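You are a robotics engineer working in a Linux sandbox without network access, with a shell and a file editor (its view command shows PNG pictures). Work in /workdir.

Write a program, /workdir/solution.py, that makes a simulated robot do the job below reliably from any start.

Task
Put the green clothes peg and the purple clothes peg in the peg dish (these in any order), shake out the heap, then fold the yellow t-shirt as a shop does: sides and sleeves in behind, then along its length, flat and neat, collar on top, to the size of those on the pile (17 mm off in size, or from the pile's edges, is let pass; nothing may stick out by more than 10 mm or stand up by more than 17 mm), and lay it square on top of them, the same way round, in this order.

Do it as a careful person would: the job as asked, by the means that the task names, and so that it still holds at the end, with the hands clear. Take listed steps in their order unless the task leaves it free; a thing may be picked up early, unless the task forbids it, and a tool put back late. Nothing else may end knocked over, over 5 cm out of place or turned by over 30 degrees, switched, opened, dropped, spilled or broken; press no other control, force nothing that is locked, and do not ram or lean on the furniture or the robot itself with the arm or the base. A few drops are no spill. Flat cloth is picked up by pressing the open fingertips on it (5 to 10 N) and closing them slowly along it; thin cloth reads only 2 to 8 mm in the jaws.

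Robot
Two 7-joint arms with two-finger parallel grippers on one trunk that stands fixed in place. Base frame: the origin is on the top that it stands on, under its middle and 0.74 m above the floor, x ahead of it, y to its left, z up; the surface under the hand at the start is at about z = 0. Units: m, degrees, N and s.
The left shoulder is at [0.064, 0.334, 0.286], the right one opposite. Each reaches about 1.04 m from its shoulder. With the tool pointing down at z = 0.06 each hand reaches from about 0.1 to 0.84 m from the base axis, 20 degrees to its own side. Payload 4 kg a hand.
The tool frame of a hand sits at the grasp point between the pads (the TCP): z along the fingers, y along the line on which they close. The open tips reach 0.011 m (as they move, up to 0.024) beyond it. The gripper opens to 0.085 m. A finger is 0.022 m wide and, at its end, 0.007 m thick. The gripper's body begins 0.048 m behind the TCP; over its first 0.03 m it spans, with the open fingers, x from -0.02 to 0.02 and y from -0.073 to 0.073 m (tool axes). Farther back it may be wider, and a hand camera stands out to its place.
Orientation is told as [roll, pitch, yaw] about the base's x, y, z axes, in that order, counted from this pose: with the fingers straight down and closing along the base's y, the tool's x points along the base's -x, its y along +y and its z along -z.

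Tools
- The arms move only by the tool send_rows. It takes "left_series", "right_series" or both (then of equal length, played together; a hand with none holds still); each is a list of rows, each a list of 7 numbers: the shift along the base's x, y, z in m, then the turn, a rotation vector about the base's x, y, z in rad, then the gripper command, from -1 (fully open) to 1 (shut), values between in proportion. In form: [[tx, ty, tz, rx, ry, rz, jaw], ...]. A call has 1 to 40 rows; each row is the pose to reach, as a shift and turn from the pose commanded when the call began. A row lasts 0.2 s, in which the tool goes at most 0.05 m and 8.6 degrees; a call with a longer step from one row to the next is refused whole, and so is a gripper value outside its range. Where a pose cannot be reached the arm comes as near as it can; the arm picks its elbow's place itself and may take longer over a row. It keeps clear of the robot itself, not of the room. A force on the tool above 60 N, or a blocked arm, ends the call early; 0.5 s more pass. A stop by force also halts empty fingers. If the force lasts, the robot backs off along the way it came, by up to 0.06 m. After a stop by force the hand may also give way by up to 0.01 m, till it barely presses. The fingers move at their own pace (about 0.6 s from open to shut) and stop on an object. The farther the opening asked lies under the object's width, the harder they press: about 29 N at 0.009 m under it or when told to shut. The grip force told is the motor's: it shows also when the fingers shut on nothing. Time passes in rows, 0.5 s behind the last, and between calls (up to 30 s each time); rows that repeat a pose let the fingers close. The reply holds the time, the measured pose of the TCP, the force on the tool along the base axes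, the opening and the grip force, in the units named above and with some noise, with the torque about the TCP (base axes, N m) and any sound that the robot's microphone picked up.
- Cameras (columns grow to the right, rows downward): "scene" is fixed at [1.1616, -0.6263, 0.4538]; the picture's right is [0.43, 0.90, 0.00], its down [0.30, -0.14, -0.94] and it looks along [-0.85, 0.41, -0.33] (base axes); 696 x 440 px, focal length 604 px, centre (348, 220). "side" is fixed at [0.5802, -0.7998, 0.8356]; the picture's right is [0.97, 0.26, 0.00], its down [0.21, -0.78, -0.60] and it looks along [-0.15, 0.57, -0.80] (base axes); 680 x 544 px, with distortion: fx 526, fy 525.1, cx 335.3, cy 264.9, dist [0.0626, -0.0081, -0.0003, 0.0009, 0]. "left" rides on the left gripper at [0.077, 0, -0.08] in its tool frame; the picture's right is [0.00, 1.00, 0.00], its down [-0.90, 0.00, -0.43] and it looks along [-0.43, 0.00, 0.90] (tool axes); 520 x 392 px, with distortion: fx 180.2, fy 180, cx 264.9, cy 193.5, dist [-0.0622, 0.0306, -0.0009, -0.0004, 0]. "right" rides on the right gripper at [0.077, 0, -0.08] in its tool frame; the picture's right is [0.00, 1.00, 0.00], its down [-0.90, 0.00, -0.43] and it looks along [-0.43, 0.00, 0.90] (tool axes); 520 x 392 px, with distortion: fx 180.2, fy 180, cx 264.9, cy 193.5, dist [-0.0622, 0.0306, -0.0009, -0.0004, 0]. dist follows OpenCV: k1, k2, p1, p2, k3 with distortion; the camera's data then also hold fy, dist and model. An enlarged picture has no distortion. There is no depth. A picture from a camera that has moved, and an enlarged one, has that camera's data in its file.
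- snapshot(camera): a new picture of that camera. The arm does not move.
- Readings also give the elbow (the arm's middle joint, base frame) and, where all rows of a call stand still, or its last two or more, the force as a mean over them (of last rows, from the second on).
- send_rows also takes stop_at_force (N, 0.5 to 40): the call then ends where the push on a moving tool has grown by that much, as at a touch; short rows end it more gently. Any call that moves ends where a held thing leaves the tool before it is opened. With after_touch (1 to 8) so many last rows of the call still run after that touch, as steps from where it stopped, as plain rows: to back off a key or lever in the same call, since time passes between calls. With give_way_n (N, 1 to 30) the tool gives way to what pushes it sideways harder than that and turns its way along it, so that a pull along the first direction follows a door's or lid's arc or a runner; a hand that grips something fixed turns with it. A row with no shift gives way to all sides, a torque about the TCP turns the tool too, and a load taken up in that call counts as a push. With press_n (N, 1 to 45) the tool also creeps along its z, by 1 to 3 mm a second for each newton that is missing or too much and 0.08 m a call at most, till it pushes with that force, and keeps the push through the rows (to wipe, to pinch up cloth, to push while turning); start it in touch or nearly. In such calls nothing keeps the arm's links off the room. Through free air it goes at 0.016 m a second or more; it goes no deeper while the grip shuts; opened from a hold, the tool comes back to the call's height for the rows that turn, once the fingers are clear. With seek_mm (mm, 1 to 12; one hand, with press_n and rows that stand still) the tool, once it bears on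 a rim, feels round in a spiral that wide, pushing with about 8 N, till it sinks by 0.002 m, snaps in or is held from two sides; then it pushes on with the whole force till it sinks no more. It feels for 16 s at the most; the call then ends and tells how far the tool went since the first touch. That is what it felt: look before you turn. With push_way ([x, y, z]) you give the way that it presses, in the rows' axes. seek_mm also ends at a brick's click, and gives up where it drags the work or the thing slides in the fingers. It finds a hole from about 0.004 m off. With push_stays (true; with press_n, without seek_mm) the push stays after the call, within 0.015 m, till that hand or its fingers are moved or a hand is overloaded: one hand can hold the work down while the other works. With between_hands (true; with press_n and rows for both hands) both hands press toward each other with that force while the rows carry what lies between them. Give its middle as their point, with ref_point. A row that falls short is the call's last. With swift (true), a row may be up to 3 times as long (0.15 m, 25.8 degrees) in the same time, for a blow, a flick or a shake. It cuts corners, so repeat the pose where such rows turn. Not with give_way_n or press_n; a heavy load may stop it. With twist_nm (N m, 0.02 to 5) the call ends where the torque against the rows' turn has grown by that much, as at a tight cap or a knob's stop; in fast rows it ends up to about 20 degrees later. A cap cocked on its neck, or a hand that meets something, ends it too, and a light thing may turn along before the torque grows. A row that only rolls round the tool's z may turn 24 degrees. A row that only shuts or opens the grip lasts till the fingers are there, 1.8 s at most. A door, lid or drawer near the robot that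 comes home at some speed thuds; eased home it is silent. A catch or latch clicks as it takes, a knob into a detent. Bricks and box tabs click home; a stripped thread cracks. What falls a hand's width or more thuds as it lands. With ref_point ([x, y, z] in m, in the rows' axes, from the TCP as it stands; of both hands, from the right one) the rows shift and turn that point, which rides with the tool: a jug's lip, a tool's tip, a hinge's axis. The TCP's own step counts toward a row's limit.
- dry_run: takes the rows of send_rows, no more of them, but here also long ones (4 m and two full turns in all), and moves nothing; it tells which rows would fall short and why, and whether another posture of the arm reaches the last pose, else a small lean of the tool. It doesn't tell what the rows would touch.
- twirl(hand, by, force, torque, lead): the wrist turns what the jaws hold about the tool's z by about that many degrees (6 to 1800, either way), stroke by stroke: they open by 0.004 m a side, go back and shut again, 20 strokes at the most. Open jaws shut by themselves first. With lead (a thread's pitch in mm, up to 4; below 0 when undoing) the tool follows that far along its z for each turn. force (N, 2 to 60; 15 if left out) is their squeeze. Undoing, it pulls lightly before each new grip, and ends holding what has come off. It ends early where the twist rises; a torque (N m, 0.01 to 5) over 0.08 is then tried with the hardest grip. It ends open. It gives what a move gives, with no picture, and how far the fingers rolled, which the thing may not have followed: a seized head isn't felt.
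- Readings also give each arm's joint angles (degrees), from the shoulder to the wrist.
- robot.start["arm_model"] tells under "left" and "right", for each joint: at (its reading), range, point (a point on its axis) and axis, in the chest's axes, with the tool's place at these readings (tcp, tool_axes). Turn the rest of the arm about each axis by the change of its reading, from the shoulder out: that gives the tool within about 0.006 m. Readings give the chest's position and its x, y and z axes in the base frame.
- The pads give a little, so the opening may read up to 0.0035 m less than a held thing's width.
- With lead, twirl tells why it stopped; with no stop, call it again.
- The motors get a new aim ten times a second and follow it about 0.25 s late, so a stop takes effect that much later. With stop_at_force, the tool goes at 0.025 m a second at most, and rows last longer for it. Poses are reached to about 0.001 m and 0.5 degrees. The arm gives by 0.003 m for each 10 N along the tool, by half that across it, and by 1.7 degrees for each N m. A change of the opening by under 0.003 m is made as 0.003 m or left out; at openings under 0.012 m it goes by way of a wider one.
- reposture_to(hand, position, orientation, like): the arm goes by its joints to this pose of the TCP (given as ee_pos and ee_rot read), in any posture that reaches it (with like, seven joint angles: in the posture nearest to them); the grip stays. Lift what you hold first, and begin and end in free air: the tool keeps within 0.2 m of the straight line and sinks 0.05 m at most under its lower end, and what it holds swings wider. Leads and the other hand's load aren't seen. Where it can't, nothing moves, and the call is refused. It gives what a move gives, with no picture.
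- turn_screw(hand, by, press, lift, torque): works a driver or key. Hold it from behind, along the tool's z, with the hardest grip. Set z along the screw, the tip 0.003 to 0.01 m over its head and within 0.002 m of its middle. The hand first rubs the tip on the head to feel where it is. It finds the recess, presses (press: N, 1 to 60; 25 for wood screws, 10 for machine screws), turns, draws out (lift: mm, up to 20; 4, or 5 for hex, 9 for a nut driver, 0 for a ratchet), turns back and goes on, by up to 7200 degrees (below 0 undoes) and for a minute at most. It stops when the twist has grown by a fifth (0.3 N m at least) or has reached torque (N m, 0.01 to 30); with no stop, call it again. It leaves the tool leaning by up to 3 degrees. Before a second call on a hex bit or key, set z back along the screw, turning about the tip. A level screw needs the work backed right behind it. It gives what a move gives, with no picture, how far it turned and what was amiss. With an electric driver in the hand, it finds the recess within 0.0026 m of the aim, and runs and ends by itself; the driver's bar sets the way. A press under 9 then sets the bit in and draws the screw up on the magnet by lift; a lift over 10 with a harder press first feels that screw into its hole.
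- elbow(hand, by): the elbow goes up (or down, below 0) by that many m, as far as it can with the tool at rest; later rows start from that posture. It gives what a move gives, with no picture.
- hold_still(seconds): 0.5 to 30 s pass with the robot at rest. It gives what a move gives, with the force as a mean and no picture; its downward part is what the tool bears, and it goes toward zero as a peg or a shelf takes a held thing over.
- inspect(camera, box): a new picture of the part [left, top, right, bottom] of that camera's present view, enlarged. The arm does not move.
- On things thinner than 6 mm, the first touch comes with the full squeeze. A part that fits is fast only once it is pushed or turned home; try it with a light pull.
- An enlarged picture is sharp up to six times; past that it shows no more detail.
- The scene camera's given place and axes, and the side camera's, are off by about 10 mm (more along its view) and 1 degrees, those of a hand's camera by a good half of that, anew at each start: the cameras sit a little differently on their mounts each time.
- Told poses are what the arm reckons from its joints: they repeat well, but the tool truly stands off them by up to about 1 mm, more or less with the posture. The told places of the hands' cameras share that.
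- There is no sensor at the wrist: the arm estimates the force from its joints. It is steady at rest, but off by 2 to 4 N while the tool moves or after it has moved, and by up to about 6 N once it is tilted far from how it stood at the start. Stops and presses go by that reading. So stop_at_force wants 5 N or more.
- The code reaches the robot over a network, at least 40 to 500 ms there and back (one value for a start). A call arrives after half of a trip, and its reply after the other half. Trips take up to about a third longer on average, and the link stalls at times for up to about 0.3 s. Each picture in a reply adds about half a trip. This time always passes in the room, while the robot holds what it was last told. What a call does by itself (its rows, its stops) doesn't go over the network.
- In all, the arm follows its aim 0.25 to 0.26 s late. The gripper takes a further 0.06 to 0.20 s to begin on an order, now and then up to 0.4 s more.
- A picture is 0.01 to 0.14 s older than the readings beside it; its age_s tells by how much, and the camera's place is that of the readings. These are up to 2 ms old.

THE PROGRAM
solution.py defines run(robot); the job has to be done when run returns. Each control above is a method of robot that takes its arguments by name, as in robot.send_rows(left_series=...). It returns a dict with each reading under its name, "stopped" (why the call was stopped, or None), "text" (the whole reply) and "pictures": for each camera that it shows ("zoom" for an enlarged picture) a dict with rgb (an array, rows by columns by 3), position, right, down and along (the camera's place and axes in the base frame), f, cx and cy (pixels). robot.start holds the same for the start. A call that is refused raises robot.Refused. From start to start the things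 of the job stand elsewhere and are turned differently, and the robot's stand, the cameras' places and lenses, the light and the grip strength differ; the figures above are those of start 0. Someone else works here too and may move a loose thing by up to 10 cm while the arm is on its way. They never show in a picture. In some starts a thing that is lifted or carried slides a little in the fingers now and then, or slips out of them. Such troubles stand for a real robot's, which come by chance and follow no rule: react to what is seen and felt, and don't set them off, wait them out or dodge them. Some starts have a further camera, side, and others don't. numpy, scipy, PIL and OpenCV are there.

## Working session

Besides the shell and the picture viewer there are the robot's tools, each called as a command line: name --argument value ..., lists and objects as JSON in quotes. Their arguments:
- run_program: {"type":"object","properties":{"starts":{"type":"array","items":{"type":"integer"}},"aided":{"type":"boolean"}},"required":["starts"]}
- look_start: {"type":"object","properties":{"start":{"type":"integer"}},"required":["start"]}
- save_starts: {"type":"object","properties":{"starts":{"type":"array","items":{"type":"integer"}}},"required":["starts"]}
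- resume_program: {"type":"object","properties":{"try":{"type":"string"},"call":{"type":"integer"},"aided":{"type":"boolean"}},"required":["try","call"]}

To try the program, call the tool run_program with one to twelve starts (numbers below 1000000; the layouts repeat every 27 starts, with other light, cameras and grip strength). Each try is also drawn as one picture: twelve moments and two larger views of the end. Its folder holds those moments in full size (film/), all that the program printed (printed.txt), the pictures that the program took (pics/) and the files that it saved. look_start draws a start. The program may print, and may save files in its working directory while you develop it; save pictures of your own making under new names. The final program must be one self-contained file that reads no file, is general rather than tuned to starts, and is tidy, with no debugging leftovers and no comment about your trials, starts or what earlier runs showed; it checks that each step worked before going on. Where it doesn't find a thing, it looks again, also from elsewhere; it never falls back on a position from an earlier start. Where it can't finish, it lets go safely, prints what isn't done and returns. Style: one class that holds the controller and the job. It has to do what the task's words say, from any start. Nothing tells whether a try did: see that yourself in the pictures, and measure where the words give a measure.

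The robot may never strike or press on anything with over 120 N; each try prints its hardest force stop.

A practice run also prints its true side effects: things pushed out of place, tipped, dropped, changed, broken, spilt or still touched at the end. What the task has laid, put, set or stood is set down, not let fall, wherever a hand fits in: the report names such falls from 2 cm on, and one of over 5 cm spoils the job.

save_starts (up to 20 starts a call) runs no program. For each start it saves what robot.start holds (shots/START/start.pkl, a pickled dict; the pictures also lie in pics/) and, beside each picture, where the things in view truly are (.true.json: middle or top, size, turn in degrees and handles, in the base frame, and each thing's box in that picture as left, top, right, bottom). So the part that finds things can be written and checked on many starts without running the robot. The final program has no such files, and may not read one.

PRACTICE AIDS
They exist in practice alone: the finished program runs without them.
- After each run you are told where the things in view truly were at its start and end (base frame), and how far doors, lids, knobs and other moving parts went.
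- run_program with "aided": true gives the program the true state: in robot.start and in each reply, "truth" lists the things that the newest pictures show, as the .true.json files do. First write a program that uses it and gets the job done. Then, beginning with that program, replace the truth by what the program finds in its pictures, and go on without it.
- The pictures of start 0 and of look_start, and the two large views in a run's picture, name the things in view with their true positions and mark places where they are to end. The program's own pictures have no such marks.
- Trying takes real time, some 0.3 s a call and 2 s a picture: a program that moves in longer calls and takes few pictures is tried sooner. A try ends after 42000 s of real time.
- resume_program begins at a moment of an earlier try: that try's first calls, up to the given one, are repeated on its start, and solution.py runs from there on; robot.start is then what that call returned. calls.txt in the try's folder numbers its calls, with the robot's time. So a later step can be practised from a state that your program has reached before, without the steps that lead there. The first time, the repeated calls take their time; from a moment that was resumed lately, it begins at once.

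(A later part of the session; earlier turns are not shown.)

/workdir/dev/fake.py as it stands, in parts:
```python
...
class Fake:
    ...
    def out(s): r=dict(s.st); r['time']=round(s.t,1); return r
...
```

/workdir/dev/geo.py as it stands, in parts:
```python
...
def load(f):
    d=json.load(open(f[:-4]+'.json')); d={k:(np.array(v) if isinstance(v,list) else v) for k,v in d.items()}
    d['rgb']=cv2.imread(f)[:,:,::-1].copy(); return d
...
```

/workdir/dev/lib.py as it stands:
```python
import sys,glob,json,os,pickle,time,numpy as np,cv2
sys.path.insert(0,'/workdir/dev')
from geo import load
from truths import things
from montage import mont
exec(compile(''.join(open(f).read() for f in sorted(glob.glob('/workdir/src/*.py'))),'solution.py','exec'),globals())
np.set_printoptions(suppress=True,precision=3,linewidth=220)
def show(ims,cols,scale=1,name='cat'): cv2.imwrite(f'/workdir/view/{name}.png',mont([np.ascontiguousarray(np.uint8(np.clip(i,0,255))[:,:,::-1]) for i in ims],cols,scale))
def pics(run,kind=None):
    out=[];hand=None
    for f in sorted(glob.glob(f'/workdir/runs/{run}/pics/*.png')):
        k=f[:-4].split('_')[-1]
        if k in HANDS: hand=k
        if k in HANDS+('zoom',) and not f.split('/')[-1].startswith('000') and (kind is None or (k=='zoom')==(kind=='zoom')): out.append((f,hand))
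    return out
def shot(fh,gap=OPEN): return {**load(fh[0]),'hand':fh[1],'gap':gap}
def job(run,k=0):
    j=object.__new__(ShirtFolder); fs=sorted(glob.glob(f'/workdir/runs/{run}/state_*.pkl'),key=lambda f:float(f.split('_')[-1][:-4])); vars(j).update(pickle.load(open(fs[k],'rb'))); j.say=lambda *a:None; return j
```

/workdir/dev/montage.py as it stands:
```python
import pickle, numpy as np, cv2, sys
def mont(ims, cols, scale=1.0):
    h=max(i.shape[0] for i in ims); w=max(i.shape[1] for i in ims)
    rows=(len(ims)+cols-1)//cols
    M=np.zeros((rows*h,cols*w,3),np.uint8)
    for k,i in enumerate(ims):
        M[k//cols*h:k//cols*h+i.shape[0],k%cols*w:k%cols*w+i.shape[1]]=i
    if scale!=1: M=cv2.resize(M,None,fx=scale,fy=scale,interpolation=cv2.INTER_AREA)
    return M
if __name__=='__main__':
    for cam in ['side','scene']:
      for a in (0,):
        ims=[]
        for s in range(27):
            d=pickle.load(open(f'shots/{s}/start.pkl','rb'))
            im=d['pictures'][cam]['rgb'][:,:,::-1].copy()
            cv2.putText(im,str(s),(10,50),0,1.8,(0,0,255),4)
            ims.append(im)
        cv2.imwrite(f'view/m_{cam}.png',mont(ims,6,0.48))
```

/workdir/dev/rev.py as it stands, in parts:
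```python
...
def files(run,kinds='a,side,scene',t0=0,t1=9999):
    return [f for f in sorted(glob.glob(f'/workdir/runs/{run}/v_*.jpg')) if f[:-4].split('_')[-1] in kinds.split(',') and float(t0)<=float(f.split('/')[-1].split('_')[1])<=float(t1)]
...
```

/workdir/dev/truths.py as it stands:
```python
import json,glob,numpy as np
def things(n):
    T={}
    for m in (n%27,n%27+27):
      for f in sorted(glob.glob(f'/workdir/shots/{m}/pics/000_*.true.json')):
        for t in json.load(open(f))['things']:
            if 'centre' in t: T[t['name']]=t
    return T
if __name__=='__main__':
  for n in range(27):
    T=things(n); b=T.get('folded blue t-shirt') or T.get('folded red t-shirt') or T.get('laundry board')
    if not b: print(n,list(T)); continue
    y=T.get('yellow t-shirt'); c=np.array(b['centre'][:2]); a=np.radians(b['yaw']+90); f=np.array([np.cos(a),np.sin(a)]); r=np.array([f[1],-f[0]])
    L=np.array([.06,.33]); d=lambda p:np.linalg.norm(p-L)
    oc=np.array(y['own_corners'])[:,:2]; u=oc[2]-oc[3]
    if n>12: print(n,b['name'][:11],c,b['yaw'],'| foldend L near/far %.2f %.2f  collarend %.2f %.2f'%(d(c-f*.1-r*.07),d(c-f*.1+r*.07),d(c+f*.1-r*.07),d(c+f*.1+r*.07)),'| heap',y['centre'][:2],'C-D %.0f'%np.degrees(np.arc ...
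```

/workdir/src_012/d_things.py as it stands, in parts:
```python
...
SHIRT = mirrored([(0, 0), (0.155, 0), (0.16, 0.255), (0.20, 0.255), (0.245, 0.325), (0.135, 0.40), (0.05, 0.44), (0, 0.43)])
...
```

```bash
cd /workdir && cat > /tmp/a.py <<'E'
import sys; sys.path.insert(0,'/workdir/dev')
from lib import *
for run in sorted(glob.glob('/workdir/runs/012*')):
    r=run.split('/')[-1]; out=[]
    for f in sorted(glob.glob(run+'/state_*.pkl'),key=lambda f:float(f.split('_')[-1][:-4])):
        d=pickle.load(open(f,'rb'))
        if 'outline' in d: out.append(round(cv2.contourArea(np.float32(d['outline'])),3))
    print(r,out)
print(cv2.contourArea(np.float32(SHIRT)))
E
python3 /tmp/a.py; cat dev/layouts.py | head -60; cat dev/fake.py | head -80
```

```text
012_start113 [0.03, 0.106, 0.142, 0.104, 0.077, 0.039, 0.035]
012_start16 [0.029, 0.029, 0.03, 0.047, 0.052, 0.117, 0.136, 0.137, 0.139, 0.109, 0.078]
012_start160 [0.029, 0.107, 0.144, 0.107, 0.076, 0.039, 0.035]
012_start49 [0.029, 0.045, 0.025, 0.029, 0.031, 0.099, 0.115, 0.131, 0.135]
012_start65 [0.028, 0.028, 0.1, 0.14, 0.105, 0.078, 0.04, 0.034]
012_start94 [0.029, 0.044, 0.05, 0.105, 0.143, 0.109, 0.079]
0.14687500197440395
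"""approximate counters and true boards of all layouts, for offline planning"""
from lib import *
FAR={1:.675,3:.765,6:.68,7:.57,9:.665,10:.775,11:.675,12:.76,13:.855,17:.785,18:.785,21:.572,22:.785,23:.665,25:.655,26:.567}
TURN={0:(-45,.825,-.255),2:(-45,.915,-.455),15:(-45,.82,-.36),16:(-45,.78,-.27),19:(-45,.775,-.44),20:(-45,.77,-.40),4:(45,.845,-.38),5:(45,.82,-.51),8:(45,.885,-.39),14:(45,.79,-.40),24:(45,.865,-.51)}
def layout(n):
    n%=27; T=things(n); a,far,right=TURN.get(n) or (0,FAR[n],-.406)
    j=object.__new__(ShirtFolder); j.say=lambda *a:None
    j.counter=np.array([*(toward(a)*(far-.55)+toward(a+90)*(right+.4)),a]); j.counter_size=np.array([.8,1.1])
    fr=lambda t:np.array([*t['centre'][:2],t['yaw']+90])
    b=T.get('laundry board'); p=T.get('folded blue t-shirt')
    j.board=fr(b) if b else moved(fr(p),0,-.051) if p else {13:np.array([.70,-.21,90.]),16:np.array([.30,-.46,48.])}[n]
    j.pile=moved(j.board,.002,.051); j.pile_size=np.array(PILE); j.dish=moved(j.board,.057,-.13,90)
    j.heap=np.array(T['yellow t-shirt']['own_corners'])[:,:2]; j.at={h:p.copy() for h,p in REST.items()}; j.places={}
    return j
def draw(j,polys,dots=(),label=''):
    im=np.full((260,300,3),40,'u1'); px=lambda P:np.int32(np.c_[150-np.array(P)[...,1].ravel()*190,215-np.array(P)[...,0].ravel()*190])
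    cv2.fillPoly(im,[px(outer(j.counter,CORNERS*j.counter_size))],(130,130,130)); cv2.fillPoly(im,[px(outer(j.board,CORNERS*BOARD))],(120,70,30)); cv2.fillPoly(im,[px(outer(j.pile,CORNERS*PILE))],(50,120,255))
    for p in px([[0,0],[.06,.33],[.06,-.33]]): cv2.circle(im,p,9,(255,255,255),-1)
    for P,c in polys: cv2.polylines(im,[px(P)],True,c,1,cv2.LINE_AA)
    for P,c in dots:
        for p in px(P): cv2.circle(im,p,2,c,-1)
    cv2.putText(im,label,(3,14),0,.45,(255,255,255),1); return im
"""kinematic stand-in for the robot: checks that a script runs and that its rows are legal"""
import pickle,json,sys,os,runpy,numpy as np
from scipy.spatial.transform import Rotation as Rot
class Fake:
    class Refused(Exception): pass
    def __init__(s,n,**over):
        s.start=pickle.load(open(f'/workdir/shots/{n}/start.pkl','rb')); s.start['truth']=json.load(open(f'/workdir/shots/{n}/pics/000_side.true.json'))['things']; s.start.update(over)
        s.st=dict(s.start); s.t=0
    def out(s): r=dict(s.st); r['time']=round(s.t,1); return r
    def send_rows(s,**k):
        for h in('left','right'):
            rows=k.get(h+'_series')
            if rows is None: continue
            assert 1<=len(rows)<=40
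            R=np.array([[0]*7]+rows,float); m=3 if k.get('swift') else 1
            assert np.linalg.norm(np.diff(R[:,:3],axis=0),axis=1).max()<=0.05*m
            Q=Rot.from_rotvec(R[:,3:6]); assert np.degrees((Q[1:]*Q[:-1].inv()).magnitude()).max()<=8.6*m
            s.st[h+'_ee_pos']=np.round(s.st[h+'_ee_pos']+R[-1,:3],4).tolist()
            s.st[h+'_ee_rot']=(Q[-1]*Rot.from_euler('xyz',s.st[h+'_ee_rot'],degrees=True)).as_euler('xyz',degrees=True).tolist(); n=len(rows)
        s.t+=n*0.2+0.6; return s.out()
    def dry_run(s,**k): return dict(text='fine')
    def reposture_to(s,hand,position,orientation,like=None):
        s.st[hand+'_ee_pos']=position; s.st[hand+'_ee_rot']=orientation; s.st[hand+'_joint angles']=like; return s.out()
    def snapshot(s,camera): return s.out()
    def inspect(s,camera,box): r=s.out(); r['pictures']={'zoom':r['pictures'][camera]}; return r
    def hold_still(s,seconds): return s.out()
if __name__=='__main__':
    for a in sys.argv[2:]:
        d=f'/tmp/x_start{a}'; os.makedirs(d,exist_ok=True); os.chdir(d)
        runpy.run_path('/workdir/solution.py')['run'](Fake(int(sys.argv[1])))
```

```bash
cd /workdir && python3 dev/rev.py 012_start16 a,side,scene && W=260 dev/lg 012_start16
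```

```text
58
== 012_start16
[664s t=147.7] shirt [ 0.5128 -0.0677 266.474 ] body [0.0836 0.2739 0.2841] sleeves 0.23918348332986006 0.26538128243427545 hem False up False [(2.58, 0.254, 0.205, 105, 113, 0.061), (2.67, 0.282, 0.229, 116, 99, 0.042)]
[677s t=147.7] lay 0.9203012375106722 [([ 0.6397, -0.1692, 171.6377]), ([ 0.4499, -0.1455, -8.3623])] [ 0.226 -0.0268 -15. ]
[715s t=161.5] edge left 0.03590812337379393 -0.028
[743s t=166.8] shirt [ 0.5121 -0.0673 266.2955] body [0.0848 0.2735 0.2832] sleeves 0.23859445686286027 0.26552098705899235 hem False up False [(2.57, 0.256, 0.205, 105, 112, 0.072), (2.75, 0.282, 0.228, 115, 99, 0.04)]
[750s t=166.8] lay 0.9197982306306498 [([ 0.6391, -0.1696, 171.707 ]), ([ 0.4501, -0.1462, -8.293 ])] [ 0.226 -0.0268 -15. ]
[787s t=179.9] edge left 0.035912035760517366 -0.028
[813s t=185.2] shirt [ 0.5119 -0.0672 266.4108] body [0.0847 0.2735 0.2832] sleeves 0.23846631127253404 0.26510818303428196 hem True up False [(2.45, 0.282, 0.229, 115, 99, 0.048), (2.53, 0.254, 0.206, 103, 111, 0.071)]
[821s t=185.2] lay 2.706373289628856 [([ 0.4626, -0.178 , 53.004 ]), ([ 0.6455, -0.1595, 109.6144])] [ 0.2681 -0.201 75. ]
[870s t=199.9] edge left -0.023008746687702728 -0.024
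[872s t=199.9] edge right -0.02441597873925354 -0.024
[1720s t=213.4] span 0.298
[2167s t=226.7] shirt [ 0.1786 -0.0527 296.2682] body [0.0464 0.2205 0.2776] sleeves 0.11631645435823458 0.2782443809940054 hem True up False [(1.42, 0.332, 0.31, 109, 113, 0.083), (3.38, 0.304, 0.264, 113, 71, 0.003)]
[2172s t=226.7] lay 2.605924814468073 [([ 0.4034, -0.1887, 218.6924]), ([ 0.2256, 0.022 , 243.1531])] [ 0.33 -0.2191 90. ]
[2207s t=238.7] edge left -0.02413384387105655 -0.024
[2209s t=238.7] edge right -0.022486798869578193 -0.024
[2563s t=250.1] span 0.29800000000000004
[2807s t=265.0] shirt [ 0.2537 -0.0577 294.5697] body [0.0406 0.2202 0.2471] sleeves 0.12103418344307493 0.21802411544056738 hem True up False [(2.24, 0.33, 0.317, 107, 69, 0.027), (4.7, 0.26, 0.205, 117, 107, -0.001)]
[2813s t=265.0] lay 2.587521622571025 [([ 0.4651, -0.2315, 191.6302]), ([ 0.385 , 0.0523, 179.5808])] [ 0.33 -0.2191 90. ]
[2840s t=276.5] edge left -0.025028599473469623 -0.024
[2842s t=276.5] edge right -0.024140546012525875 -0.024
[3151s t=288.3] span 0.29800000000000004
[3406s t=303.9] shirt [ 0.1304 -0.1218 16.6187] body [0.0045 0.0838 0.1001] sleeves 0.007965909241966891 0.06629525358426096 hem True up False [(1.4, 0.28, 0.273, 107, 104, 0.052), (3.66, 0.288, 0.247, 112, 107, 0.003)]
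[3417s t=303.9] lay 3.6445179464461503 [([ 0.1357, -0.0069, 13.0246]), ([ 0.187 , -0.2475, 11.9871])] [ 0.2681 -0.201 75. ]
[3464s t=321.2] edge left -0.023084397821977083 -0.024
[3466s t=321.2] edge right -0.020247223705447428 -0.024
[3892s t=333.1] span 0.2897074514081271
[4265s t=345.6] shirt [ 0.2531 -0.2336 77.2994] body [0.0025 0.0121 0.0187] sleeves 0.051791372192718635 0.057453373919625246 hem True up False [(1.17, 0.292, 0.285, 127, 105, 0.093), (2.62, 0.296, 0.282, 105, 119, 0.015)]
[4269s t=345.6] lay 2.532423663767617 [([ 0.1406, -0.1801, 75.3314]), ([ 0.3917, -0.2399, 77.4216])] [ 0.2681 -0.201 75. ]
[4297s t=356.9] edge left -0.02499035489343381 -0.024
[4298s t=356.9] edge right -0.023431954912635486 -0.024
[4615s t=368.2] span 0.298
[4930s t=381.6] shirt [ 0.2534 -0.2515 78.2359] body [0.0047 0.0126 0.0153] sleeves 0.05045765447656327 0.04271365446973318 hem True up False [(2.33, 0.308, 0.287, 87, 111, 0.013), (2.51, 0.316, 0.307, 110, 87, 0.002)]
[4934s t=381.6] lay 2.5369519970180128 [([ 0.126 , -0.1877, 79.8883]), ([ 0.4011, -0.259 , 70.2535])] [ 0.2681 -0.201 75. ]
[4970s t=392.4] edge left -0.023978350618552947 -0.024
[4971s t=392.4] edge right -0.023674679076139835 -0.024
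[5216s t=404.0] span 0.298
[5608s t=418.4] shirt [ 0.2588 -0.2433 80.162 ] body [0.0045 0.0158 0.0187] sleeves 0.04819302234723248 0.04232823098383877 hem False up False [(2.59, 0.312, 0.289, 95, 108, 0.006), (2.9, 0.326, 0.314, 117, 95, 0.002)]
[5608s t=418.4] fold 0.5413158854699427 [([ 0.1252, -0.1847, -9.838 ]), ([ 0.146, 0.095, -9.838])]
[5639s t=425.1] edge left -0.01794604965617181 -0.022
[5640s t=425.1] edge right -0.01893134457542946 -0.022
[6012s t=445.0] side -1 -0.088 [ 0.2648 -0.248 81.0089] [[-0.0886, 0.1559], [-0.0947, 0.1567], [-0.0938, 0.1603], [-0.0934, 0.2112], [-0.0939, 0.1946], [-0.0957, 0.1697]]
[6012s t=445.0] fold 0.1807393653813331 [([ 0.4022, -0.2497, 171.0089]), ([ 0.4857, -0.0057, 171.0089])]
[6030s t=451.8] edge left -0.024692817635695002 -0.022
[6032s t=451.8] edge right -0.02084821798606233 -0.022
[6304s t=470.7] side 1 0.08645534201018959 [ 0.2573 -0.248 80.0944] [[-0.0976, 0.066], [-0.1092, 0.0782], [-0.109, 0.0787], [-0.1086, 0.0801], [-0.1032, 0.0843], [-0.1023, 0.0858]]
[6305s t=470.7] fold 0.5883284244786542 [([ 0.2437, 0.1513, 260.0944]), ([ 0.3793, 0.1375, 260.0944])]
[6334s t=481.3] edge left -0.038168679973418294 -0.038
[6335s t=481.3] edge right -0.03405628426536466 -0.038
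[6496s t=495.7] fold 0.5728702568068376 [([ 0.243 , 0.1477, 260.0944]), ([ 0.3808, 0.1463, 260.0944])]
[6524s t=505.8] edge left -0.04013886471149708 -0.038
[6525s t=505.8] edge right -0.03405628426536466 -0.038
[6666s t=521.0] fold 0.5719789883589347 [([ 0.2428, 0.1461, 260.0944]), ([ 0.3811, 0.1477, 260.0944])]
[6701s t=531.8] edge left -0.03996683847960101 -0.038
[6703s t=531.8] edge right -0.03307119189632528 -0.038
[3892s t=333.1] draw_out 2 l [0.242, 0.278, 0.47, 5.822, -1.452, 165.991, 0.0] F[3.9, -0.9, -0.3] g0.0023 r [0.53, 0.201, 0.47, 25.171, 24.299, 164.954, 0.0] F[-2.3, 1.3, -1.3] g0.0013 SHORT stopped in row 2 (right hand): the force on the tool changed by as much as was asked; the commanded pose now lies on the row's line, as far along as the tool go [[0.243, 0.2781, 0.494], [0.5155, 0.1925, 0.49]] ['left_joint angles
```

```bash
cd /workdir && python3 - <<'E'
import sys; sys.path.insert(0,'dev')
from rev import *
fs=files('012_start160','a,side,scene',150,9999)
print(len(fs)); out(fs[-24:],6,300,250)
E
```

```text
40
```

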